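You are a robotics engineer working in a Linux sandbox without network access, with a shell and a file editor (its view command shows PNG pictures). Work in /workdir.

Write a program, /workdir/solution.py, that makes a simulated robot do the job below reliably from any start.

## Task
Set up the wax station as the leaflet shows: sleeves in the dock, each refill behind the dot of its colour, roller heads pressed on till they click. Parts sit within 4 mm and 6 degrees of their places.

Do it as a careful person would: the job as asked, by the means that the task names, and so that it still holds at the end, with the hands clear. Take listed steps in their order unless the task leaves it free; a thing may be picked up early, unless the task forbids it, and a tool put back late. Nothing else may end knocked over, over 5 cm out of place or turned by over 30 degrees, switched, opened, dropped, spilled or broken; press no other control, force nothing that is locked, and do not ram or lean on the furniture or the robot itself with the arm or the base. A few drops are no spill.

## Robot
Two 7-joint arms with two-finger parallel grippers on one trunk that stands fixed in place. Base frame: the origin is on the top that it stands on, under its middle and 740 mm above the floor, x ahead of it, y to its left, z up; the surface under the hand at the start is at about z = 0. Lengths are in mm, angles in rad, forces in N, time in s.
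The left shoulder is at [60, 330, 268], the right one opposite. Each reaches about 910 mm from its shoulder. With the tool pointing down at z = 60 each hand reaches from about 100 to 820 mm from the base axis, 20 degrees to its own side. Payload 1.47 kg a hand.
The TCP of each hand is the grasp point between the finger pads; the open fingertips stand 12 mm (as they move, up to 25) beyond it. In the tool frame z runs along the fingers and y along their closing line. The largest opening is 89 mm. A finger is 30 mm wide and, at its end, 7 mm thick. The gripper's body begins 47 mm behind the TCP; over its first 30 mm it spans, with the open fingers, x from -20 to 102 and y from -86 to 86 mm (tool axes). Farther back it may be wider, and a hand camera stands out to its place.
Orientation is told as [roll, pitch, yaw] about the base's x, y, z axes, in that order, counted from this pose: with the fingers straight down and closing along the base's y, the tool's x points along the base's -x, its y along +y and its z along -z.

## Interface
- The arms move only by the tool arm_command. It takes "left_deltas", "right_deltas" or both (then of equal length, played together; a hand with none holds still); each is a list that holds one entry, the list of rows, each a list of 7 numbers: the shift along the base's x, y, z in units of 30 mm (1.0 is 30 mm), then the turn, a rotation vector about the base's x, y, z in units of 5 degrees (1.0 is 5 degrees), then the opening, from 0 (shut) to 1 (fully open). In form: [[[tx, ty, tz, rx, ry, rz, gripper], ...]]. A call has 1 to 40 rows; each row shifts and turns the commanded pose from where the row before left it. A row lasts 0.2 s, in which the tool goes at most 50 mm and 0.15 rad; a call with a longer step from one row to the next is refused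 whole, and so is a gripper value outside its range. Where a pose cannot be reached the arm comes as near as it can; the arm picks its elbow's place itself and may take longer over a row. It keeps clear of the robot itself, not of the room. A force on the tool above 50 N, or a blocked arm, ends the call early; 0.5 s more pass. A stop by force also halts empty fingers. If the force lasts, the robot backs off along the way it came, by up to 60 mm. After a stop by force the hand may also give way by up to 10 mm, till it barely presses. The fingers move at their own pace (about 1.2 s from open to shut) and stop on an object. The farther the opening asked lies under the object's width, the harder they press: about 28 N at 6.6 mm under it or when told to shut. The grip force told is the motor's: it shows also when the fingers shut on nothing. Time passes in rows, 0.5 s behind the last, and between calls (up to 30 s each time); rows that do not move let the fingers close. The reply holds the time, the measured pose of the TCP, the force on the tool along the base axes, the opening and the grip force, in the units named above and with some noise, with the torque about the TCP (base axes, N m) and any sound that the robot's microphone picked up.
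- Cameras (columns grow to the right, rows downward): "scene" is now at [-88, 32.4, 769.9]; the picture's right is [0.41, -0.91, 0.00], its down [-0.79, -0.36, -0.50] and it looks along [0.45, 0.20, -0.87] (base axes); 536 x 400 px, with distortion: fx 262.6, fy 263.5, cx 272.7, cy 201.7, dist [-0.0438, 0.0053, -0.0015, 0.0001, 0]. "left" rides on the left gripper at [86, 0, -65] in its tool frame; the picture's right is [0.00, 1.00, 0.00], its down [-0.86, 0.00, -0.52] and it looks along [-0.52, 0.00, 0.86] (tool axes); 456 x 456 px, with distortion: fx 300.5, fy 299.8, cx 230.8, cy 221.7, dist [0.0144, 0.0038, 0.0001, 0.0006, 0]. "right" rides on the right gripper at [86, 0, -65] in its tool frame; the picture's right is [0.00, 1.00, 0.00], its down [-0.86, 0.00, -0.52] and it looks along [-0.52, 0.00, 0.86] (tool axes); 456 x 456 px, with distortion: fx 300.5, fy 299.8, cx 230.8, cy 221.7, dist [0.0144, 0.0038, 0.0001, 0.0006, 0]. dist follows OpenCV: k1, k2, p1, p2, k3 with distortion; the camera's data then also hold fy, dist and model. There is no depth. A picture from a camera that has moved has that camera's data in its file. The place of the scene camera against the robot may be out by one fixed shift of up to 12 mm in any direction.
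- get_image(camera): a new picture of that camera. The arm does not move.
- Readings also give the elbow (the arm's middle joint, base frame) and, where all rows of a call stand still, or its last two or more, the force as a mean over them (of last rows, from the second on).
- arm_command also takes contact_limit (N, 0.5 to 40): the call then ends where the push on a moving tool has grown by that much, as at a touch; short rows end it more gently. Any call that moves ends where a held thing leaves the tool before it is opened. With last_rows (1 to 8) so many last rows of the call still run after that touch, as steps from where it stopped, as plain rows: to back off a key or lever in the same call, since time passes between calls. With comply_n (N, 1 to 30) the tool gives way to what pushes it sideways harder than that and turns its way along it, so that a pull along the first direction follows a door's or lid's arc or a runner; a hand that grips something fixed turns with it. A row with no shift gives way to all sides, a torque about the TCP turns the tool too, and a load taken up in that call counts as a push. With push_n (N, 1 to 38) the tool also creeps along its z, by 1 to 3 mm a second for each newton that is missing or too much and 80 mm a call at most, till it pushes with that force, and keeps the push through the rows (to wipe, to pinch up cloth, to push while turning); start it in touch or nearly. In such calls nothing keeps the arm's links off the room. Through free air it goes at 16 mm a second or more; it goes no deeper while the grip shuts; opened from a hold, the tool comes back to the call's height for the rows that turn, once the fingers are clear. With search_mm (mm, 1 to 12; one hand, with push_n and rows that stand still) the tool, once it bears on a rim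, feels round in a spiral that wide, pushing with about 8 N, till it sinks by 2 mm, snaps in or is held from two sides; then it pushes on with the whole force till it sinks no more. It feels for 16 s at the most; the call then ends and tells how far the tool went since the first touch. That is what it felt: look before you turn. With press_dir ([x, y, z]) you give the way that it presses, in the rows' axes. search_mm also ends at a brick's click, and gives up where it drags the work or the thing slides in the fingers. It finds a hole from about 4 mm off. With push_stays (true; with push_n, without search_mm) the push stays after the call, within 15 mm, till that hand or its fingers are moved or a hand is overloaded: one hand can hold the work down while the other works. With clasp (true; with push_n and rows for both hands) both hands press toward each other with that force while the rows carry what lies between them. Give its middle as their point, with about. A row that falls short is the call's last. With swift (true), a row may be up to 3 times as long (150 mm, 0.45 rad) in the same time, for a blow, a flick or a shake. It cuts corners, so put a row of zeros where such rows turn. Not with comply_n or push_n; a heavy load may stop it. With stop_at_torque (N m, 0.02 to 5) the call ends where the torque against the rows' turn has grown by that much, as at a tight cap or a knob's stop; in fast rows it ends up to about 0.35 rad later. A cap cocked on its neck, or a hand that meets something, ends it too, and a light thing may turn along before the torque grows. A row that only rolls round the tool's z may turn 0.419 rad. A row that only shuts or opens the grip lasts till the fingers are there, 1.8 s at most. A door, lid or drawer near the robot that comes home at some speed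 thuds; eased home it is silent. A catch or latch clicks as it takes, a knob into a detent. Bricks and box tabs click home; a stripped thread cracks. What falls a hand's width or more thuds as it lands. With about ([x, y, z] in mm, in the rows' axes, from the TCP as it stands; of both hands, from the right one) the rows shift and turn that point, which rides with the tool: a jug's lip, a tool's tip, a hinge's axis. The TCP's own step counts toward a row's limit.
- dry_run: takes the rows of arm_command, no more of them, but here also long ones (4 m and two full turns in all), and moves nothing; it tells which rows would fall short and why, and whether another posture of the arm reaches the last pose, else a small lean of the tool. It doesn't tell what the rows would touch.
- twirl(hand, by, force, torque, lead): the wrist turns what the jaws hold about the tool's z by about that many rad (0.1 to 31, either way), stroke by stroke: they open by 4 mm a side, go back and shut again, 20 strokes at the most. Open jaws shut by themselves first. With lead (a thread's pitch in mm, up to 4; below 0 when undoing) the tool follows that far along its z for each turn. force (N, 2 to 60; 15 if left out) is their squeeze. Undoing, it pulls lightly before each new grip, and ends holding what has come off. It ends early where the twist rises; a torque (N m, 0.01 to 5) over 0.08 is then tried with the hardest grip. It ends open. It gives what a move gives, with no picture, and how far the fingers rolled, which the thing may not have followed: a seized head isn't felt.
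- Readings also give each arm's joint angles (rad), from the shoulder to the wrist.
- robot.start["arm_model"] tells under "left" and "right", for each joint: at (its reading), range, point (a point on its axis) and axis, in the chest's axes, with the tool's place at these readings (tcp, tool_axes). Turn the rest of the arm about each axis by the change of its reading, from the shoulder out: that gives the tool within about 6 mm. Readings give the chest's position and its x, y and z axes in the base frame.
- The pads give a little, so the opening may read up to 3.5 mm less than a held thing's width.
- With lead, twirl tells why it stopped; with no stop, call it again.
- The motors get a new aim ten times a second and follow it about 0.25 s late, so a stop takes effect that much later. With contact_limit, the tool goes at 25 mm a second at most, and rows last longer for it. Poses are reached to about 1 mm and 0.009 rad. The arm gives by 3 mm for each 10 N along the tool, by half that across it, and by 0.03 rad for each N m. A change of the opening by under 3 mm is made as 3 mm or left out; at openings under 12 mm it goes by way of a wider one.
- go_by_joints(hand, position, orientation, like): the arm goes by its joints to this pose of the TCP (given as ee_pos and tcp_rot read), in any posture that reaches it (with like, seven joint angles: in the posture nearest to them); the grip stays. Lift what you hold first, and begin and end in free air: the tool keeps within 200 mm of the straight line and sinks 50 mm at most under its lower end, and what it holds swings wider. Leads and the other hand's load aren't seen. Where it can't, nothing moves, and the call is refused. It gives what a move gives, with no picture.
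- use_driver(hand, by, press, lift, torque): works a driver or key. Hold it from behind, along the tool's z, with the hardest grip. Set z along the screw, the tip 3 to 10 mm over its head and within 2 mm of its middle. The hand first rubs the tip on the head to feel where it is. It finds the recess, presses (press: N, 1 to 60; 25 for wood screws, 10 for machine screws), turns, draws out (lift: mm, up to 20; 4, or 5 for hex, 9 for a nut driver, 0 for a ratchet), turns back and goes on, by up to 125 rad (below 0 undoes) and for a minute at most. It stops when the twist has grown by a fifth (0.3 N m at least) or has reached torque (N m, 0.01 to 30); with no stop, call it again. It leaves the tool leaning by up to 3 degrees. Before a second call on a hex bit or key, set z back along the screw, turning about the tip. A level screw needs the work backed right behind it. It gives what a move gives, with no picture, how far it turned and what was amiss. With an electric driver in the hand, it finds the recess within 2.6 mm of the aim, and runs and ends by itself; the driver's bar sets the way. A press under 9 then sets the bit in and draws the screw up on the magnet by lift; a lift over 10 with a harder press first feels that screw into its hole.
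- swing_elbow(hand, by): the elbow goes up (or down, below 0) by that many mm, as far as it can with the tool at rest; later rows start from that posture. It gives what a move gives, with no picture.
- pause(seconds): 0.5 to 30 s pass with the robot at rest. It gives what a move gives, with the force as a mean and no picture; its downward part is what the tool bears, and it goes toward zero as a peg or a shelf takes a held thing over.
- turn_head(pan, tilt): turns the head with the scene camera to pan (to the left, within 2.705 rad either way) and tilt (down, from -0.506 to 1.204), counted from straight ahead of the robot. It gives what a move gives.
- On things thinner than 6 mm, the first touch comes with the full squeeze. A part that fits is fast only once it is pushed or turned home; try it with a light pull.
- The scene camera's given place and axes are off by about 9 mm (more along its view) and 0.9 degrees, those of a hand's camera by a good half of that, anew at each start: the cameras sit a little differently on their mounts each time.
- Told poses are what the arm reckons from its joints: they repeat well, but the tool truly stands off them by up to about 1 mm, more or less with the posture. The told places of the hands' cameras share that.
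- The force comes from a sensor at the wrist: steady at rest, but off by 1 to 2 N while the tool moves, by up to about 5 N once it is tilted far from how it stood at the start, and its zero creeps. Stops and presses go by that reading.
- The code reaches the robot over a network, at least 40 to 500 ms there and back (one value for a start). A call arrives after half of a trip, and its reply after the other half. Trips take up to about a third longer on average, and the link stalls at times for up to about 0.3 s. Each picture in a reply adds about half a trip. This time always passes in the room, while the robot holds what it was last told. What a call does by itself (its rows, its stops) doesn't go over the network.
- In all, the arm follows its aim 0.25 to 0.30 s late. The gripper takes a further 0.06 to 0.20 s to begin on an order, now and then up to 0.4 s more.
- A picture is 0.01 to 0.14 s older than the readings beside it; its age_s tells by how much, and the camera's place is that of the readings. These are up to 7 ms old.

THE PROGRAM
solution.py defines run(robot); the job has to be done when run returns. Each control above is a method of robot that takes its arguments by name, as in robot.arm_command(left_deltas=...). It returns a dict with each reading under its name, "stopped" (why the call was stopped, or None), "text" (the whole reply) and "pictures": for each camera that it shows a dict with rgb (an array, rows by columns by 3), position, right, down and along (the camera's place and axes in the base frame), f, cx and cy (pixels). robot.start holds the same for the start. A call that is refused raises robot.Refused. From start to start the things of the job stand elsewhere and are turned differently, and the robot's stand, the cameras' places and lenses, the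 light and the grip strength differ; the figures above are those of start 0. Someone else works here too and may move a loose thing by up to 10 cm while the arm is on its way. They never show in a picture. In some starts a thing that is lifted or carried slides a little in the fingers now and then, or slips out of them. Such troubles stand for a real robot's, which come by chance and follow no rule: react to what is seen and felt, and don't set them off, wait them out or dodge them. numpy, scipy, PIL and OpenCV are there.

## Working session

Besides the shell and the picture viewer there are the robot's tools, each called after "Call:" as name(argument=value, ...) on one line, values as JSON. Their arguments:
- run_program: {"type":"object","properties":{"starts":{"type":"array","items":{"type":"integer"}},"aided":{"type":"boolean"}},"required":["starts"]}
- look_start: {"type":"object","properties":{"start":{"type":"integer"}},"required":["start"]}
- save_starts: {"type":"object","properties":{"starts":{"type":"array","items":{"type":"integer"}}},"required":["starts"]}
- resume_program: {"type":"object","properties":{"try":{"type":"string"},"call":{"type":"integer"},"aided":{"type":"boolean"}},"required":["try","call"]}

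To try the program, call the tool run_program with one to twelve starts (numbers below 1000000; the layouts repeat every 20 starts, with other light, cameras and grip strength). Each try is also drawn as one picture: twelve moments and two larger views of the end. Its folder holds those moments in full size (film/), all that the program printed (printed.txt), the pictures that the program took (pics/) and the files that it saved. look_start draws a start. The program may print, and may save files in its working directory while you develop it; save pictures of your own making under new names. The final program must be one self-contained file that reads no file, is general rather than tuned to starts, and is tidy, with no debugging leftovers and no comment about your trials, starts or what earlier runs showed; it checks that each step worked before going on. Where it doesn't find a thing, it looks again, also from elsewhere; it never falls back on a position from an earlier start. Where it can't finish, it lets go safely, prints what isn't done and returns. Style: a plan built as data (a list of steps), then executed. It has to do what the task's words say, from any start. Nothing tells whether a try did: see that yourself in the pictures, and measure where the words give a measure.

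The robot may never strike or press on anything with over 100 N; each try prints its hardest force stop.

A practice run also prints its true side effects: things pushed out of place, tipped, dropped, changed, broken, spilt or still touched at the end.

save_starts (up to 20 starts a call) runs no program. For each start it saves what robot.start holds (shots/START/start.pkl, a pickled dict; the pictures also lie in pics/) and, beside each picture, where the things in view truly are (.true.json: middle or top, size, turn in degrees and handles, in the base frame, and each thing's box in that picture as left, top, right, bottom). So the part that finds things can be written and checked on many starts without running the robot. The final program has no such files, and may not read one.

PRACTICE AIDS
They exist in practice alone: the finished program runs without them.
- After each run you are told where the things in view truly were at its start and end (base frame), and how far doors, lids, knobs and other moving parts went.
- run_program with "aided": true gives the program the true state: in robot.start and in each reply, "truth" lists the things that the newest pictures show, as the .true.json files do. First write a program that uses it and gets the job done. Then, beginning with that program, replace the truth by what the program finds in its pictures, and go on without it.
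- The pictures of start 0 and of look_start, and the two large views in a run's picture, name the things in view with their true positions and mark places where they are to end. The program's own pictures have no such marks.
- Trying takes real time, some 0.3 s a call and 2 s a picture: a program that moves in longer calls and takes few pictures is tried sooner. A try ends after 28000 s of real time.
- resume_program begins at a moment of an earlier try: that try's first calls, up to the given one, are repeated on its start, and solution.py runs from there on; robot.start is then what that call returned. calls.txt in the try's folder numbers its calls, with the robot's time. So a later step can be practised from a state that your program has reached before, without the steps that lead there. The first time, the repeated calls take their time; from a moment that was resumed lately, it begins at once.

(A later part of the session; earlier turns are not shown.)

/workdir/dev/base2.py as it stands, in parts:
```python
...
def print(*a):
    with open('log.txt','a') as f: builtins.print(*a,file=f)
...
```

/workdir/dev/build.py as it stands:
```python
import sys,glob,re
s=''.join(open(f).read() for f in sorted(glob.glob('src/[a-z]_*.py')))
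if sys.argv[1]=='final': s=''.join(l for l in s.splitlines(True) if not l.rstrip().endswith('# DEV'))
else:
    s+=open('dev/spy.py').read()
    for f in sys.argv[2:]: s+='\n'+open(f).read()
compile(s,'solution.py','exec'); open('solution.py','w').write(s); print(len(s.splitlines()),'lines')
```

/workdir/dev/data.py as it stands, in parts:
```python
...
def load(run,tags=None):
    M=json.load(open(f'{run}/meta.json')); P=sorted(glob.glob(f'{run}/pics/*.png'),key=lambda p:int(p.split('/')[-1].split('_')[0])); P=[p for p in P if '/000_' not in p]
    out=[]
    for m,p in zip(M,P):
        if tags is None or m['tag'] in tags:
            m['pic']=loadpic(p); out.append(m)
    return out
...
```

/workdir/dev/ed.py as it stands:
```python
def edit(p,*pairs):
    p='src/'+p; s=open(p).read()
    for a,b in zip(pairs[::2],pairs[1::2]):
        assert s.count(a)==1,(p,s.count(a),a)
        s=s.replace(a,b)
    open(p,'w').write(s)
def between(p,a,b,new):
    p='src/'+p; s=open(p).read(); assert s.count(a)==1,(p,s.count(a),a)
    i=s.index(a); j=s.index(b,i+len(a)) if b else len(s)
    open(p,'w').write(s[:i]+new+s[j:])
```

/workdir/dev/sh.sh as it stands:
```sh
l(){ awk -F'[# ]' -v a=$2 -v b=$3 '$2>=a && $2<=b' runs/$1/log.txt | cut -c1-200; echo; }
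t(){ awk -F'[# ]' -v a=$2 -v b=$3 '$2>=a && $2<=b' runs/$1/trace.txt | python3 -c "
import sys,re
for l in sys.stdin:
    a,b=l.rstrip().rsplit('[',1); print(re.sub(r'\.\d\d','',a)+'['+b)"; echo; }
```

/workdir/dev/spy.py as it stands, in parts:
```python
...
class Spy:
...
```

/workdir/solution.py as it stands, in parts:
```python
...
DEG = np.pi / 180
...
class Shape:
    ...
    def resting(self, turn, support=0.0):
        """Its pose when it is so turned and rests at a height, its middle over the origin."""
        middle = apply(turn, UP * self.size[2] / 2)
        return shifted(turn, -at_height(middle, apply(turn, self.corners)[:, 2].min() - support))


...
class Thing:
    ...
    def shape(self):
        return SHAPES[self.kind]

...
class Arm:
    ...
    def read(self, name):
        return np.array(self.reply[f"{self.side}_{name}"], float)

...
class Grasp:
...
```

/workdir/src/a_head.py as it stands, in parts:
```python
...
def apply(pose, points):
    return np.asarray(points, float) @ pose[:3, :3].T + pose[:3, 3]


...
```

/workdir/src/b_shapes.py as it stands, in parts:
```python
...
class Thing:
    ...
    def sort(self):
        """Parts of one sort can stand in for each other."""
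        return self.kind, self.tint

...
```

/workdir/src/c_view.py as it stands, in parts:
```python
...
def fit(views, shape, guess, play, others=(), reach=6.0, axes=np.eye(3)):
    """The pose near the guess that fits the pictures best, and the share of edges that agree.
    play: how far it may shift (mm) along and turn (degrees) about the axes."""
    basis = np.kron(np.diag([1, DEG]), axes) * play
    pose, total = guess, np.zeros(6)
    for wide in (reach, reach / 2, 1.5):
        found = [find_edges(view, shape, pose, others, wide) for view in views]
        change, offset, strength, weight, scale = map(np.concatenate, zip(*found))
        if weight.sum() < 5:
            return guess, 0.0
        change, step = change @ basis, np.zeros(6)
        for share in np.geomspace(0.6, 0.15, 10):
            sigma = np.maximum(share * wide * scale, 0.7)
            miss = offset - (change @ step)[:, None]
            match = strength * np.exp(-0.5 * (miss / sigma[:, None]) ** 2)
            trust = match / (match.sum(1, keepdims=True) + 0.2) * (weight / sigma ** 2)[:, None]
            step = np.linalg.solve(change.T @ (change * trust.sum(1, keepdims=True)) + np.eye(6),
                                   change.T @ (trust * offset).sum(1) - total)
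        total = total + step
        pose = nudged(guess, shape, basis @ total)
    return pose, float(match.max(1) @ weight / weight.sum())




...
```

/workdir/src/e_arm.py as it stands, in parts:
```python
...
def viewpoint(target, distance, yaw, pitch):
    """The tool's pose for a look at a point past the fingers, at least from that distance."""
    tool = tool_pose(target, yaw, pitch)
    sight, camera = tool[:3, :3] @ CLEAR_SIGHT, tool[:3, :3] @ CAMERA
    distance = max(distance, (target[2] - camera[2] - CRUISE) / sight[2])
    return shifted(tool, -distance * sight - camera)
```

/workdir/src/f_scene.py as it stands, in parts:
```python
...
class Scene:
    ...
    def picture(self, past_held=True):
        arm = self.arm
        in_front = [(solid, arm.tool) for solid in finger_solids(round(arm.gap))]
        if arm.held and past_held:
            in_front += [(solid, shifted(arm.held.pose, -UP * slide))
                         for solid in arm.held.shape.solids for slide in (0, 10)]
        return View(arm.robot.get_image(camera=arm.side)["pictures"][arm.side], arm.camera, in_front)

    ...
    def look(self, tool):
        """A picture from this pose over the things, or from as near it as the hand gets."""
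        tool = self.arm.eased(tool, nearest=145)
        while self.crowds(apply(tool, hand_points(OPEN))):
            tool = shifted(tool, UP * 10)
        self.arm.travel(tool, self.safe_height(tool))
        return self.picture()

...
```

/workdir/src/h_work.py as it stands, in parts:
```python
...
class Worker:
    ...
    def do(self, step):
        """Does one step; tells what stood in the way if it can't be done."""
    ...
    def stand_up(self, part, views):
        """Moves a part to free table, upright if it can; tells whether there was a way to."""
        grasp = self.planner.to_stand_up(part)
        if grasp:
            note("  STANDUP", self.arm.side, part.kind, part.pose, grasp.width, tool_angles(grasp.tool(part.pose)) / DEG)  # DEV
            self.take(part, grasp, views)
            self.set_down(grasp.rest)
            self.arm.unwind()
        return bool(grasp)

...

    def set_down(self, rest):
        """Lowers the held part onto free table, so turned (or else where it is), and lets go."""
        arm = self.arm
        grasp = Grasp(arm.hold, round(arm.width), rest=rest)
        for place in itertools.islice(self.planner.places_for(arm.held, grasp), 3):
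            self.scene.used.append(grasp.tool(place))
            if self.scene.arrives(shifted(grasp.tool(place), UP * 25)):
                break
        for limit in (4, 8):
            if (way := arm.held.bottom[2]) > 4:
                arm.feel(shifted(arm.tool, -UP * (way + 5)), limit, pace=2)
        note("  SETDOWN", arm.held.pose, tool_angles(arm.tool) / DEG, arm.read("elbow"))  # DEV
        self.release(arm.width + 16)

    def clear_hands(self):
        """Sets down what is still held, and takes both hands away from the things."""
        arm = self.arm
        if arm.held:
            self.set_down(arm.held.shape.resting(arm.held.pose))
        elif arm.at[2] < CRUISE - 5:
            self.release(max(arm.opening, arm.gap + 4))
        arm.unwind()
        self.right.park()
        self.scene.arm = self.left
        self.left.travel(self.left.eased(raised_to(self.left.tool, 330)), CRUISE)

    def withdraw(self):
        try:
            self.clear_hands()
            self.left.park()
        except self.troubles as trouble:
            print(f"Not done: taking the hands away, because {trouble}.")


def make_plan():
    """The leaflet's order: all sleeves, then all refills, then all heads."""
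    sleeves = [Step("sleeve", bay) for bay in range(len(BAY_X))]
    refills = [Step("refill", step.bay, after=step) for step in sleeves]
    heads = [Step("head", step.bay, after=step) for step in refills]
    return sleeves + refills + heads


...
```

View /workdir/runs/032_start129/film.png

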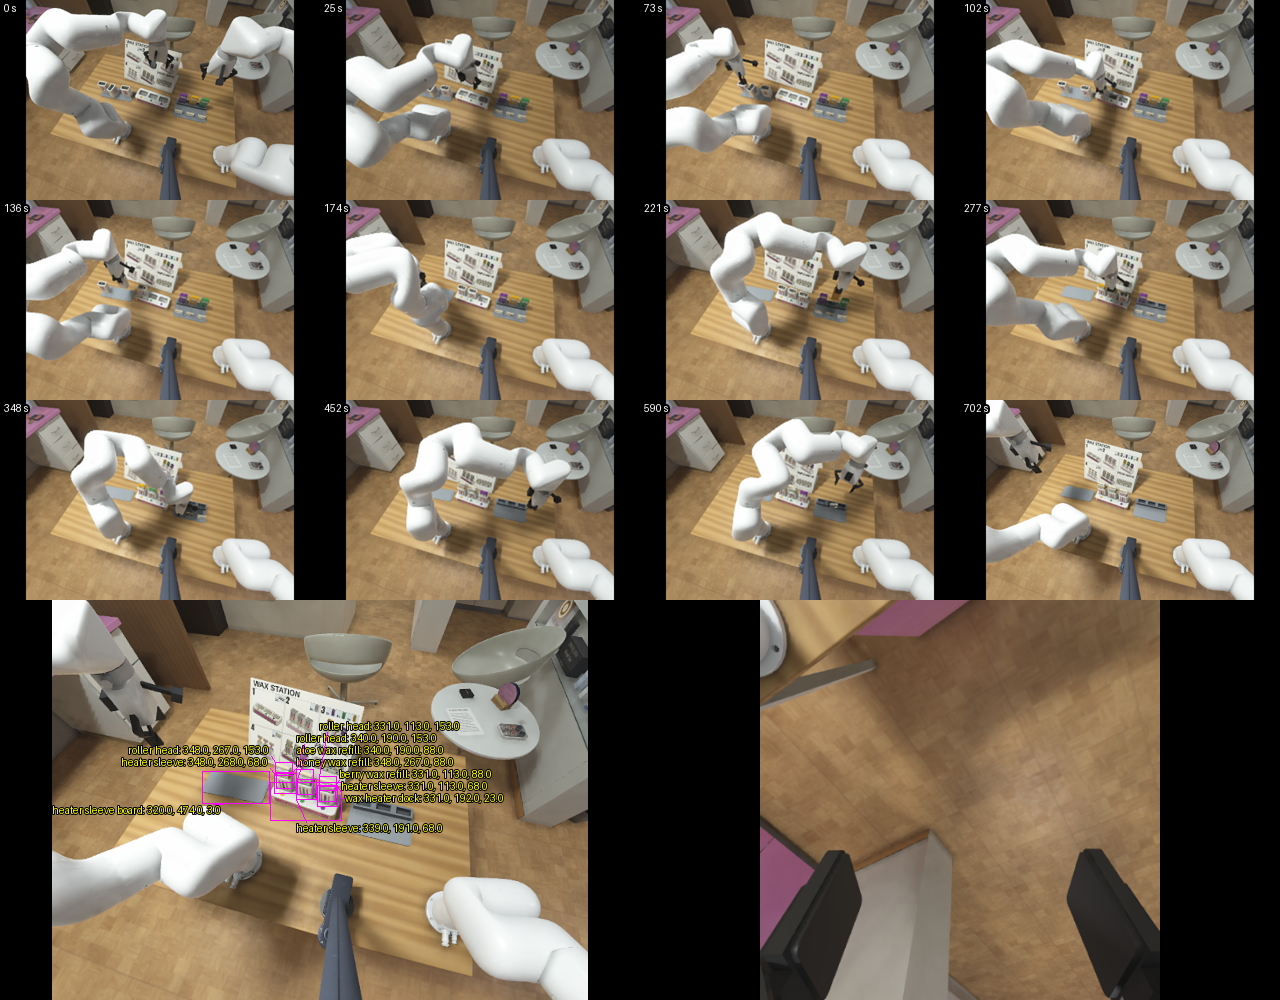

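```bash
cd /workdir && . dev/sh.sh; l 032_start129 278 350; t 032_start129 283 300; sed -n 284,302p runs/032_start129/calls.txt | cut -c1-120; sed -n 320,348p runs/032_start129/calls.txt | cut -c1-80
```

```text
#280   singly [0.71 0.74 0.63 0.61]
#280   near head <330.5 -104.7 48.2 y99.5 t114>(err 0.0 -0.6 -0.0 y0.5) 0.58
#280 found head <330.5 -104.7 48.2 y99.5 t115>(err 0.0 -0.6 -0.0 y0.5) 0.58
#280   lean head <330.5 -104.7 48.2 y99.3 t115>(err -0.0 -0.6 -0.0 y0.3) 0.66 0.01
#283   STANDUP left head <330.5 -104.7 48.2 y99.5 t115>(err 0.0 -0.6 -0.0 y0.5) 51 [-171.20 -29.51 1.38]
#290   hover head <329.9 -104.2 48.4 y98.7 t115>(err -0.6 -0.3 0.2 y-0.3) 0.57
#290   grasp head <330.4 -104.6 48.6 y99.5 t115>(err -0.1 -0.5 0.3 y0.5) 51 67 14.28 [-10.46 0.00 22.88]
#294   gripped head 50.70 -0.38 0.57
#298   SETDOWN <330.4 -104.3 48.7 y99.1 t115> [-171.60 -29.79 1.49] [170.00 149.00 476.80]
#316   singly [0.73 0.77 0.64 0.64]
#316   near head <330.8 -104.6 48.2 y99.5 t115>(err -0.7 -0.4 -0.1 y0.5) 0.59
#316 found head <330.8 -104.6 48.2 y99.5 t115>(err -0.7 -0.4 -0.1 y0.5) 0.59
#316   lean head <330.8 -104.6 48.2 y99.5 t115>(err -0.7 -0.4 -0.1 y0.5) 0.66 0.00
#319   STANDUP left head <330.8 -104.6 48.2 y99.5 t115>(err -0.7 -0.4 -0.1 y0.5) 51 [-171.19 -29.67 1.34]
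#326   hover head <330.5 -104.2 48.6 y98.3 t115>(err -1.0 -0.3 0.3 y-0.7) 0.58
#326   grasp head <330.7 -104.5 48.7 y99.4 t115>(err -0.8 -0.5 0.3 y0.4) 51 67 14.29 [-10.46 0.00 22.88]
#330   gripped head 50.70 -0.56 0.55
#346   SETDOWN <197.6 -49.5 5.7 y-90.1 t30> [0.11 54.77 0.29] [177.00 143.00 467.80]

#284 523.9 left 2 {} [381 -117 215] [0 -15 159] [0 0 -0] 66 [151 168 501] [1.16 0.50 -0.36 1.41 0.29 1.51 0.40]
#285 525.0 left 2 {} [381 -117 218] [0 -15 159] [0 0 -0] 66 [150 168 502] [1.16 0.50 -0.36 1.40 0.29 1.51 0.40]
#286 526.4 left 4 {} [376 -106 219] [0 -22 174] [0 0 -0] 66 [158 171 499] [1.13 0.51 -0.42 1.40 0.44 1.59 0.57]
#287 527.8 left 4 {} [373 -96 219] [1 -29 -171] [0 0 -0] 66 [162 185 507] [1.08 0.47 -0.43 1.49 0.57 1.59 0.72]
#288 528.8 left 2 {} [373 -96 214] [1 -29 -170] [-0 0 -0] 66 [163 184 505] [1.08 0.48 -0.43 1.50 0.58 1.58 0.72]
#289 530.4 left 4 {} [373 -96 104] [1 -29 -170] [0 1 -0] 66 [173 158 483] [1.09 0.60 -0.41 1.63 0.64 1.36 0.60]
#291 531.7 left 2 {} [368 -97 96] [1 -29 -171] [0 0 -0] 66 [172 157 482] [1.09 0.60 -0.40 1.66 0.65 1.34 0.59]
#292 533.9 left 8 {'contact_limit': 6} [350 -101 63] [1 -29 -171] [0 0 -0] 66 [170 149 478] [1.11 0.62 -0.38 1.72 0.68 1.25 0.57]
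#293 535.9 left 1 {} [350 -101 63] [1 -29 -171] [0 0 -0] 50 [169 149 477] [1.11 0.62 -0.38 1.72 0.68 1.25 0.57]
#295 539.1 left 12 {} [350 -100 215] [1 -29 -171] [0 0 -1] 50 [150 190 515] [1.13 0.43 -0.44 1.57 0.58 1.55 0.73]
#296 549.1 left 40 {'contact_limit': 4} [351 -101 135] [1 -29 -171] [0 0 -1] 50 [159 172 500] [1.12 0.51 -0.40 1.68 0.62 1.38 0.65]
#297 557.4 left 40 {'contact_limit': 4} [350 -100 63] [1 -29 -171] [0 0 -0] 50 [170 149 476] [1.12 0.62 -0.38 1.72 0.68 1.26 0.56]
#298 558.6 left 18 {'contact_limit': 8} [350 -100 63] [1 -29 -171] [-0 1 -0] 50 [170 149 476] [1.12 0.62 -0.38 1.72 0.68 1.26 0.56]
#299 559.9 left 1 {} [350 -100 63] [1 -29 -171] [0 0 -1] 66 [170 149 476] [1.12 0.62 -0.38 1.72 0.68 1.26 0.56]
#300 561.5 left 5 {} [374 -96 107] [1 -29 -171] [0 0 -0] 66 [175 159 483] [1.07 0.60 -0.40 1.63 0.64 1.37 0.59]

284 523.9 s arm_command
285 525.0 s arm_command
286 526.4 s arm_command
287 527.8 s arm_command
288 528.8 s arm_command
289 530.4 s arm_command
290 530.5 s get_image
291 531.7 s arm_command
292 533.9 s arm_command
293 535.9 s arm_command
294 536.0 s get_image
295 539.1 s arm_command
296 549.1 s arm_command
297 557.4 s arm_command
298 558.6 s arm_command
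299 559.9 s arm_command
300 561.5 s arm_command
301 563.0 s arm_command
302 564.0 s arm_command
320 593.1 s arm_command
321 594.1 s arm_command
322 595.6 s arm_command
323 597.0 s arm_command
324 598.2 s arm_command
325 599.6 s arm_command
326 599.7 s get_image
327 600.9 s arm_command
328 603.1 s arm_command
329 605.1 s arm_command
330 605.2 s get_image
331 608.3 s arm_command
332 608.6 s dry_run
333 608.7 s dry_run
334 609.8 s arm_command
335 610.8 s arm_command
336 612.5 s arm_command
337 614.1 s arm_command
338 615.7 s arm_command
339 617.3 s arm_command
340 619.0 s arm_command
341 620.6 s arm_command
342 622.2 s arm_command
343 623.3 s arm_command
344 625.1 s arm_command
345 626.3 s swing_elbow
346 629.9 s arm_command
347 631.1 s arm_command
348 632.8 s arm_command
```

```bash
cd /workdir && python3 - <<'EOF'
exec(open('dev/ed.py').read())
edit('h_work.py',
 'self.set_down(grasp.rest)','self.set_down(grasp)',
 '''    def set_down(self, rest):
        """Lowers the held part onto free table, so turned (or else where it is), and lets go."""
        arm = self.arm
        grasp = Grasp(arm.hold, round(arm.width), rest=rest)
''','''    def set_down(self, grasp):
        """Lowers the held part onto free table (or else where it is) and lets go."""
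        arm = self.arm
''',
 'self.set_down(arm.held.shape.resting(arm.held.pose))','self.set_down(Grasp(arm.hold, round(arm.width), rest=arm.held.shape.resting(arm.held.pose)))')
edit('c_view.py','''    basis = np.kron(np.diag([1, DEG]), axes) * play
''','''    if not views:
        return guess, 0.0
    basis = np.kron(np.diag([1, DEG]), axes) * play
''')
EOF
python3 dev/build.py final; awk 'length>100' solution.py | wc -l;  awk 'length>110{print FILENAME":"FNR": "length}' src/*.py | wc -l
python3 - <<'EOF'
import ast,re,collections
s=open('/workdir/solution.py').read(); t=ast.parse(s)
names=set()
for n in ast.walk(t):
    if isinstance(n,(ast.FunctionDef,ast.ClassDef)): names.add(n.name)
    if isinstance(n,ast.Name) and isinstance(n.ctx,ast.Store): names.add(n.id)
    if isinstance(n,ast.Attribute) and isinstance(n.ctx,ast.Store): names.add(n.attr)
    if isinstance(n,ast.alias): names.add(n.asname or n.name)
loads={n.id for n in ast.walk(t) if isinstance(n,ast.Name) and isinstance(n.ctx,ast.Load)}|{n.attr for n in ast.walk(t) if isinstance(n,ast.Attribute) and isinstance(n.ctx,ast.Load)}
print(names-loads)
for f in ast.walk(t):
    if isinstance(f,ast.FunctionDef):
        L={n.id for n in ast.walk(f) if isinstance(n,ast.Name) and isinstance(n.ctx,ast.Load)}
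        St={n.id for n in ast.walk(f) if isinstance(n,ast.Name) and isinstance(n.ctx,ast.Store)}|{a.arg for a in f.args.args}
        if St-L-{'_'}: print(f.name,St-L-{'_'})
EOF
awk 'length>100{print FNR": "$0}' solution.py; ls start0/pics shots 2>/dev/null | head -20
```

```text
1444 lines
59
15
{'_', '__init__', 'run', '__str__'}
159: NECK_BEVEL = np.array([[21.5, -8.5, 114.5], [21.5, 8.5, 114.5], [20.5, 7.5, 116], [20.5, -7.5, 116]])
179:                      telltale=np.array([[[x, -96, 0], [x + 6, -96, 0]] for x in range(-210, 210, 6)])),
370:     return sorted((v for v in views if v.sees(point[None])[0]), key=lambda v: norm(v.eye - point))[:4]
406:     pixels = (ends[:, None, None, 0] + along[:, None, None] * np.linspace(0.1, 0.9, 5)[:, None, None]
483:             self.levels[z] = [cv2.GaussianBlur(m, (0, 0), 0.6) - cv2.blur(m, (15, 15)) / 2 for m in maps]
502:             for (i, j), way, z, length in zip(cells, ways % self.DIRECTIONS, levels, norm(along).tolist()):
512:         """Likely poses for each sort among the parts, standing or fallen, at each of these heights."""
539:         self.wrist_zero = tool_angles(self.tool)[0] - self.bearing(self.tool) - self.mirror * self.first_posture[6]
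581:         """Whether the arm can hold the hand like this without folding up or bending its wrist over."""
599:             count = int(0.9999 + max(norm((end - start)[:3]) / pace, norm((end - start)[3:]) / swing))
617:         return [self.eased(frame(p[:3], *p[3:]) @ TOOL_DOWN) for p in np.linspace(start, end, count)]
621:         return [at_least(self.tool, CRUISE), *self.across(goal, height), at_least(goal, CRUISE), goal]
624:         """Whether the arm could come to this pose along the fingers, and rise again, with some to spare."""
643:         calls = [{f"{self.side}_deltas": [rows[first:first + 40]]} for first in range(0, len(rows), 40)]
683:         """Goes up, across and down, higher up if that way is out of reach; tells whether it got there."""
699:                     self.heed(self.robot.go_by_joints(hand=self.side, position=place, like=list(self.first_posture),
724: # Looks at the dock for a camera's mount: the point looked at (x, y from the dock), distance, yaw, pitch.
725: MOUNT_LOOKS = ((-20, 0, 260, 160, 0), (-20, 0, 260, 110, 28), (-110, -20, 250, 90, 0), (0, 70, 250, 90, 0),
726:                (0, -50, 320, 90, 0), (-20, 0, 250, 55, -10), (-20, 0, 300, 15, 20), (-20, 0, 250, 5, 0))
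727: SURE, FOUND, STILL_THERE = 0.6, 0.45, 0.4    # shares of a thing's edges that agree with the pictures
758:         return View(arm.robot.get_image(camera=arm.side)["pictures"][arm.side], arm.camera, in_front)
761:         """The TCP's height at which the hand and what it holds clear the things on the way to a goal."""
846:             pose, score = fit(views, shape, guess @ frame(yaw=turn), (20, 20, 0, 0, 0, 6), known, reach)
859:         """Tells whether the dock's place is known. The first time, its dots tell what parts to seek."""
873:                 self.parts += [Thing("sleeve", WHITE), Thing("refill", self.dots[-1]), Thing("head", WHITE)]
878:         points = apply(self.dock.pose, np.vstack([ring(6, 6, 3, DOCK_TOP, (x, DOT_Y)) for x in places]))
897:             pose, score = fit([view], dock.shape, dock.pose, (reach, reach, reach / 2, 0, 0, 3), others, reach)
899:                 dot, sure = fit([view], SHAPES["dot"], pose @ frame(spot), (2, 2, 0, 0, 0, 0), reach=3)
917:         """Fits a part near a guess and scores its edges, its colour and whether it can rest there."""
920:         if (not views or any(norm((t.middle - there.middle)[:2]) < 21 for t in others if t in self.loose)
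921:                 or any(t.distance(body) < -6 for t in others if (part.kind, t.kind) != ("refill", "rack"))):
932:         """Seeks parts on the table, then on top of things, then leaning; tells whether all were found."""
934:             top_map = TopMap(views, area, [t for t in self.others() if t.kind not in ("rack", "board")], 2)
935:             offers += [self.appraise(part, guess, views) for part, guess in top_map.guesses(missing, supports)]
943:         """Gives the missing parts the best places on offer, if they score enough, and takes them off
954:             elif score > least - 0.1 * (part.kind == "refill"):    # its colour makes up for faint edges
967:         views = [self.look(viewpoint(top, 190, tool_angles(tools[1])[0], -5 * DEG)), self.look(tools[0])]
968:         for end in (1, -1) if part.pose[2, 2] < 0.5 else ():    # a lying part's top shows from its ends
969:             tools = [viewpoint(top, 210, heading(end * part.pose[:, 2]) + yaw * DEG, -15 * DEG) for yaw in (-30, 30)]
978:             offers = [self.appraise(part, guess, views) for guess in (pose, nudged(pose, part.shape, half_turn))]
997:         """The pose of a part in or just over its seat, seen from the front and from above; else None."""
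1003:             pose, score = best_fit(self.measure(part, views, (3, 3, 3, 0, 0, 3), 4, shifted(seat, UP * lift))
1005:             if score > FOUND and (part.kind != "refill" or self.colour_match(part, pose, views) > 0.3):
1051:         yield Grasp(inverse(tool @ frame((aside, 0, 0))), across, rank + 6 * (quarter % 2) + abs(aside))
1060:         hold = inverse(backed_off(tool_pose(middle, quarter * 90 * DEG, slant * DEG), fingertip(across) - past))
1069:     ups = [UP] if upright else [turn[2, :3] * [s, s, 1] for turn in handling.fallen[:2] for s in (1, -1)]
1078:         grasps += sorted((way for way in ways if way.clears(way.rest, 0)), key=lambda way: way.cost)[:1]
1083:     return sum(norm(tool[:3, 3] - other[:3, 3]) < within and tool[:3, 0] @ other[:3, 0] > 0.95 for other in others)
1101:                     points = np.vstack([apply(backed_off(tool, way), hand_points(opening)) for way in (0, 45)])
1119:                 found.append(replace(grasp, cost=cost(grasp) + 20 * (1 / room - 1 / 8), opening=opening))
1136:             if all(np.trace(grasp.hold[:3, :3].T @ other[:3, :3]) < 1 + 2 * np.cos(8 * DEG) for other in tried):
1146:             return (np.hypot(x - 210, y) / 100 + max(190 - x, 0) / 40 + abs(self.arm.wrist_turn(tool))
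1158:         """The free places in reach from which the part can be taken on, to its seat or to stand it up."""
1168:         """A grasp with which to stand a part on free table, or else to lay it where that can be done."""
1170:             for grasp in itertools.islice(self.reached(part, part.pose, turning_grasps(part.kind, upright)), 4):
1284:         return any(self.stand_up(t, self.scene.inspect(t)) for t in sorted(gaps, key=gaps.get) if gaps[t] < 30)
1287:         """Lets the right arm bring a part that the left one can't get at; tells whether it could."""
1313:         seen, score = fit([scene.picture()], part.shape, arm.tool @ arm.hold, (4, 0.5, 0.5, 0, 0, 0.5),
1414:             self.set_down(Grasp(arm.hold, round(arm.width), rest=arm.held.shape.resting(arm.held.pose)))
shots:
0
1
10
11
12
13
14
15
16
17
18
19
2
3
4
5
6
7
8
```

```bash
cd /workdir && ls start0/pics pics | head -60; ls shots/0 shots/0/pics; python3 -c "
import json;d=json.load(open('shots/0/pics/000_scene.true.json'));print(json.dumps(d)[:2500])"; ls -d runs/*/pics 2>/dev/null | head
```

```text
pics:
a.png
a0.png
a1.png
b.png
c.png
d.png
scenes0.png
scenes1.png
scenes2.png
scenes3.png

start0/pics:
000_left.json
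000_left.png
000_right.json
000_right.png
000_scene.json
000_scene.png
shots/0:
pics
start.pkl

shots/0/pics:
000_left.json
000_left.png
000_left.true.json
000_right.json
000_right.png
000_right.true.json
000_scene.json
000_scene.png
000_scene.true.json
{"time_s": 0.0, "things": [{"name": "wax heater dock", "centre": [366.0, 193.0, 23.0], "size": [250.0, 92.0, 46.0], "yaw": -73.0, "tilt": 0, "foot_top_z": [0.0, 46.0], "box": [242, 171, 320, 207]}, {"name": "heater sleeve", "centre": [307.0, 586.0, 56.0], "size": [62.0, 38.0, 100.0], "yaw": -101.0, "tilt": 0, "foot_top_z": [6.0, 106.0], "box": [157, 142, 184, 174]}, {"name": "honey wax refill", "centre": [360.0, -90.0, 66.0], "size": [49.0, 23.0, 116.0], "yaw": -90.0, "tilt": 0, "foot_top_z": [8.0, 124.0], "box": [354, 201, 382, 226]}, {"name": "heater sleeve", "centre": [304.0, 477.0, 56.0], "size": [62.0, 38.0, 100.0], "yaw": -95.0, "tilt": 0, "foot_top_z": [6.0, 106.0], "box": [183, 153, 210, 184]}, {"name": "aloe wax refill", "centre": [360.0, -162.0, 66.0], "size": [49.0, 23.0, 116.0], "yaw": -90.0, "tilt": 0, "foot_top_z": [8.0, 124.0], "box": [378, 209, 407, 235]}, {"name": "heater sleeve", "centre": [320.0, 382.0, 56.0], "size": [62.0, 38.0, 100.0], "yaw": -90.0, "tilt": 0, "foot_top_z": [6.0, 106.0], "box": [211, 159, 235, 189]}, {"name": "berry wax refill", "centre": [360.0, -18.0, 66.0], "size": [49.0, 23.0, 116.0], "yaw": -90.0, "tilt": 0, "foot_top_z": [8.0, 124.0], "box": [333, 192, 357, 217]}, {"name": "roller head", "centre": [280.0, -10.0, 21.0], "size": [51.0, 25.0, 30.0], "yaw": -90.0, "tilt": 0, "foot_top_z": [6.0, 36.0], "box": [321, 227, 341, 241]}, {"name": "roller head", "centre": [280.0, -90.0, 21.0], "size": [51.0, 25.0, 30.0], "yaw": -90.0, "tilt": 0, "foot_top_z": [6.0, 36.0], "box": [346, 236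, 366, 251]}, {"name": "roller head", "centre": [280.0, -170.0, 21.0], "size": [51.0, 25.0, 30.0], "yaw": -90.0, "tilt": 0, "foot_top_z": [6.0, 36.0], "box": [371, 247, 393, 262]}, {"name": "wax refill board", "centre": [320.0, -90.0, 15.0], "size": [230.0, 150.0, 30.0], "yaw": -90.0, "tilt": 0, "foot_top_z": [0.0, 30.0], "box": [316, 203, 398, 270]}, {"name": "wax station leaflet", "centre": [572.0, 220.0, 133.0], "size": [420.0, 193.0, 265.0], "yaw": -93.0, "tilt": 0, "foot_top_z": [0.0, 265.0], "box": [235, 60, 377, 188]}]}
```

```bash
cd /workdir && cat > dev/probe.py <<'EOF'
def run(robot):
    robot = Spy(robot); worker = Worker(robot); robot.worker = worker; S = worker.scene
    for step in make_plan():
        reason = worker.do(step)
        if reason: print(f"Not done: {step}, because {reason}.")
        if str(step) == "sleeve in bay 1":
            leaf = S.furniture[2]; I = []
            for dy in (-100, 100):
                I.append(S.look(viewpoint(apply(leaf.pose, (dy, -48, 130)), 250, 180 * DEG, 12 * DEG)).picture["rgb"])
            for kind in ("sleeve", "refill"):
                p = next(p for p in S.loose if p.kind == kind)
                for side in (0, np.pi):
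                    I.append(S.look(viewpoint(p.middle, 200, p.heading + np.pi / 2 + side + 0.3, 15 * DEG)).picture["rgb"])
            cv2.imwrite("probe.png", np.vstack([np.hstack(I[i::2]) for i in (0, 1)])[..., ::-1])
    worker.withdraw()
EOF
python3 dev/build.py dev dev/probe.py && python3 -c "import solution"
```

```text
1533 lines
```

Call:
run_program(starts=[136], aided=true)

```text
start 136: the program ran to its end; ended at 596 s after 327 calls; force stops 0; side effects: none; picture: runs/033_start136/film.png
truly, at the start (base frame, mm): wax heater dock middle [300.0, 191.0, 23.0], turned -70.0 degrees; heater sleeve middle [270.0, 558.0, 56.0], turned -90.0 degrees; honey wax refill middle [310.0, -90.0, 66.0], turned -90.0 degrees; heater sleeve middle [259.0, 476.0, 56.0], turned 174.0 degrees; aloe wax refill middle [310.0, -162.0, 66.0], turned -90.0 degrees; heater sleeve middle [270.0, 382.0, 56.0], turned -90.0 degrees; berry wax refill middle [310.0, -18.0, 66.0], turned -90.0 degrees; roller head middle [230.0, -10.0, 21.0], turned -90.0 degrees; roller head middle [230.0, -90.0, 21.0], turned -90.0 degrees; roller head middle [230.0, -170.0, 21.0], turned -90.0 degrees; wax station leaflet middle [523.0, 183.0, 133.0], turned -90.0 degrees; wax refill board middle [270.0, -90.0, 15.0], turned -90.0 degrees; heater sleeve board middle [270.0, 470.0, 3.0], turned -90.0 degrees
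truly, at the end (base frame, mm): wax heater dock middle [300.0, 190.0, 23.0], turned -70.0 degrees; heater sleeve middle [335.0, 120.0, 68.0], turned 110.0 degrees; honey wax refill middle [281.0, 268.0, 88.0], turned -70.0 degrees; heater sleeve middle [281.0, 267.0, 68.0], turned 110.0 degrees; aloe wax refill middle [308.0, 193.0, 88.0], turned -70.0 degrees; heater sleeve middle [308.0, 193.0, 68.0], turned -70.0 degrees; berry wax refill middle [335.0, 121.0, 88.0], turned -70.0 degrees; roller head middle [308.0, 193.0, 153.0], turned -70.0 degrees; roller head middle [281.0, 268.0, 153.0], turned -69.0 degrees; roller head middle [335.0, 121.0, 153.0], turned -70.0 degrees; heater sleeve board middle [270.0, 470.0, 3.0], turned -90.0 degrees
```

View /workdir/runs/033_start136/probe.png

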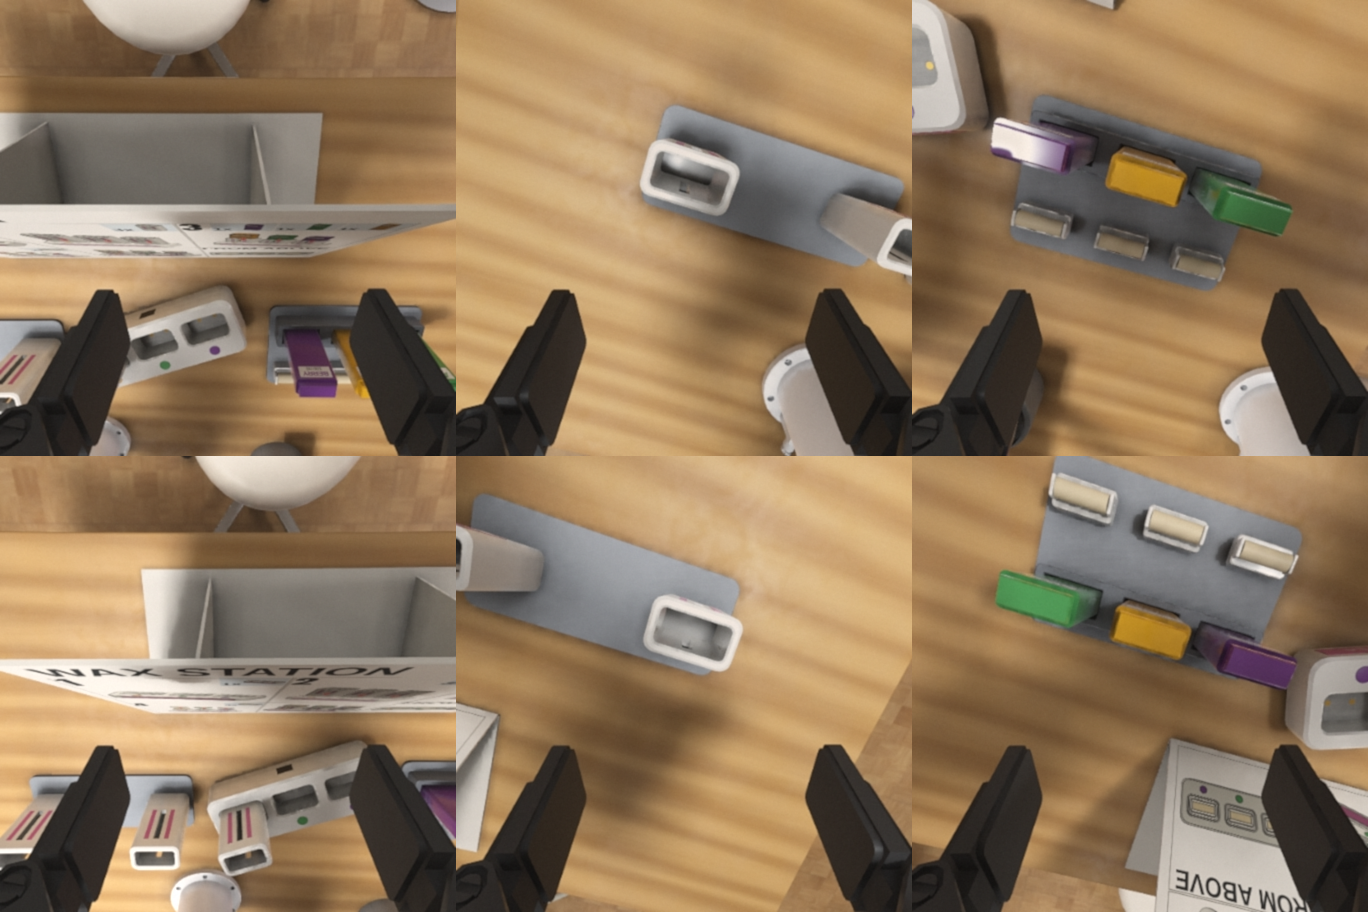

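```bash
cd /workdir && python3 dev/sum.py 033 | grep -E "^033|^    "; ls runs/033_start136
```

```text
033_start136
    #199 SETBACK head in bay 1 the head is no longer where it was
calls.txt
film
film.png
log.txt
meta.json
pics
printed.txt
probe.png
solution.py
trace.txt
```

```bash
cd /workdir && ls runs/033_start136/film | head -30; python3 - <<'EOF'
import cv2,glob,json,numpy as np
best=[]
for f in glob.glob('shots/*/pics/000_scene.true.json'):
    for t in json.load(open(f))['things']:
        if 'leaflet' in t['name']:
            b=t['box']; best.append(((b[2]-b[0])*(b[3]-b[1]),f,b))
best.sort(reverse=True)
I=[]
for a,f,b in best[:2]:
    im=cv2.imread(f.replace('.true.json','.png'))[b[1]:b[3],b[0]:b[2]]
    I.append(cv2.resize(im,(700,640),interpolation=cv2.INTER_CUBIC))
cv2.imwrite('pics/leaf.png',np.hstack(I))
EOF
```

```text
00_0s.png
01_26s.png
02_43s.png
03_98s.png
04_135s.png
05_176s.png
06_211s.png
07_266s.png
08_334s.png
09_420s.png
10_491s.png
11_596s.png
```

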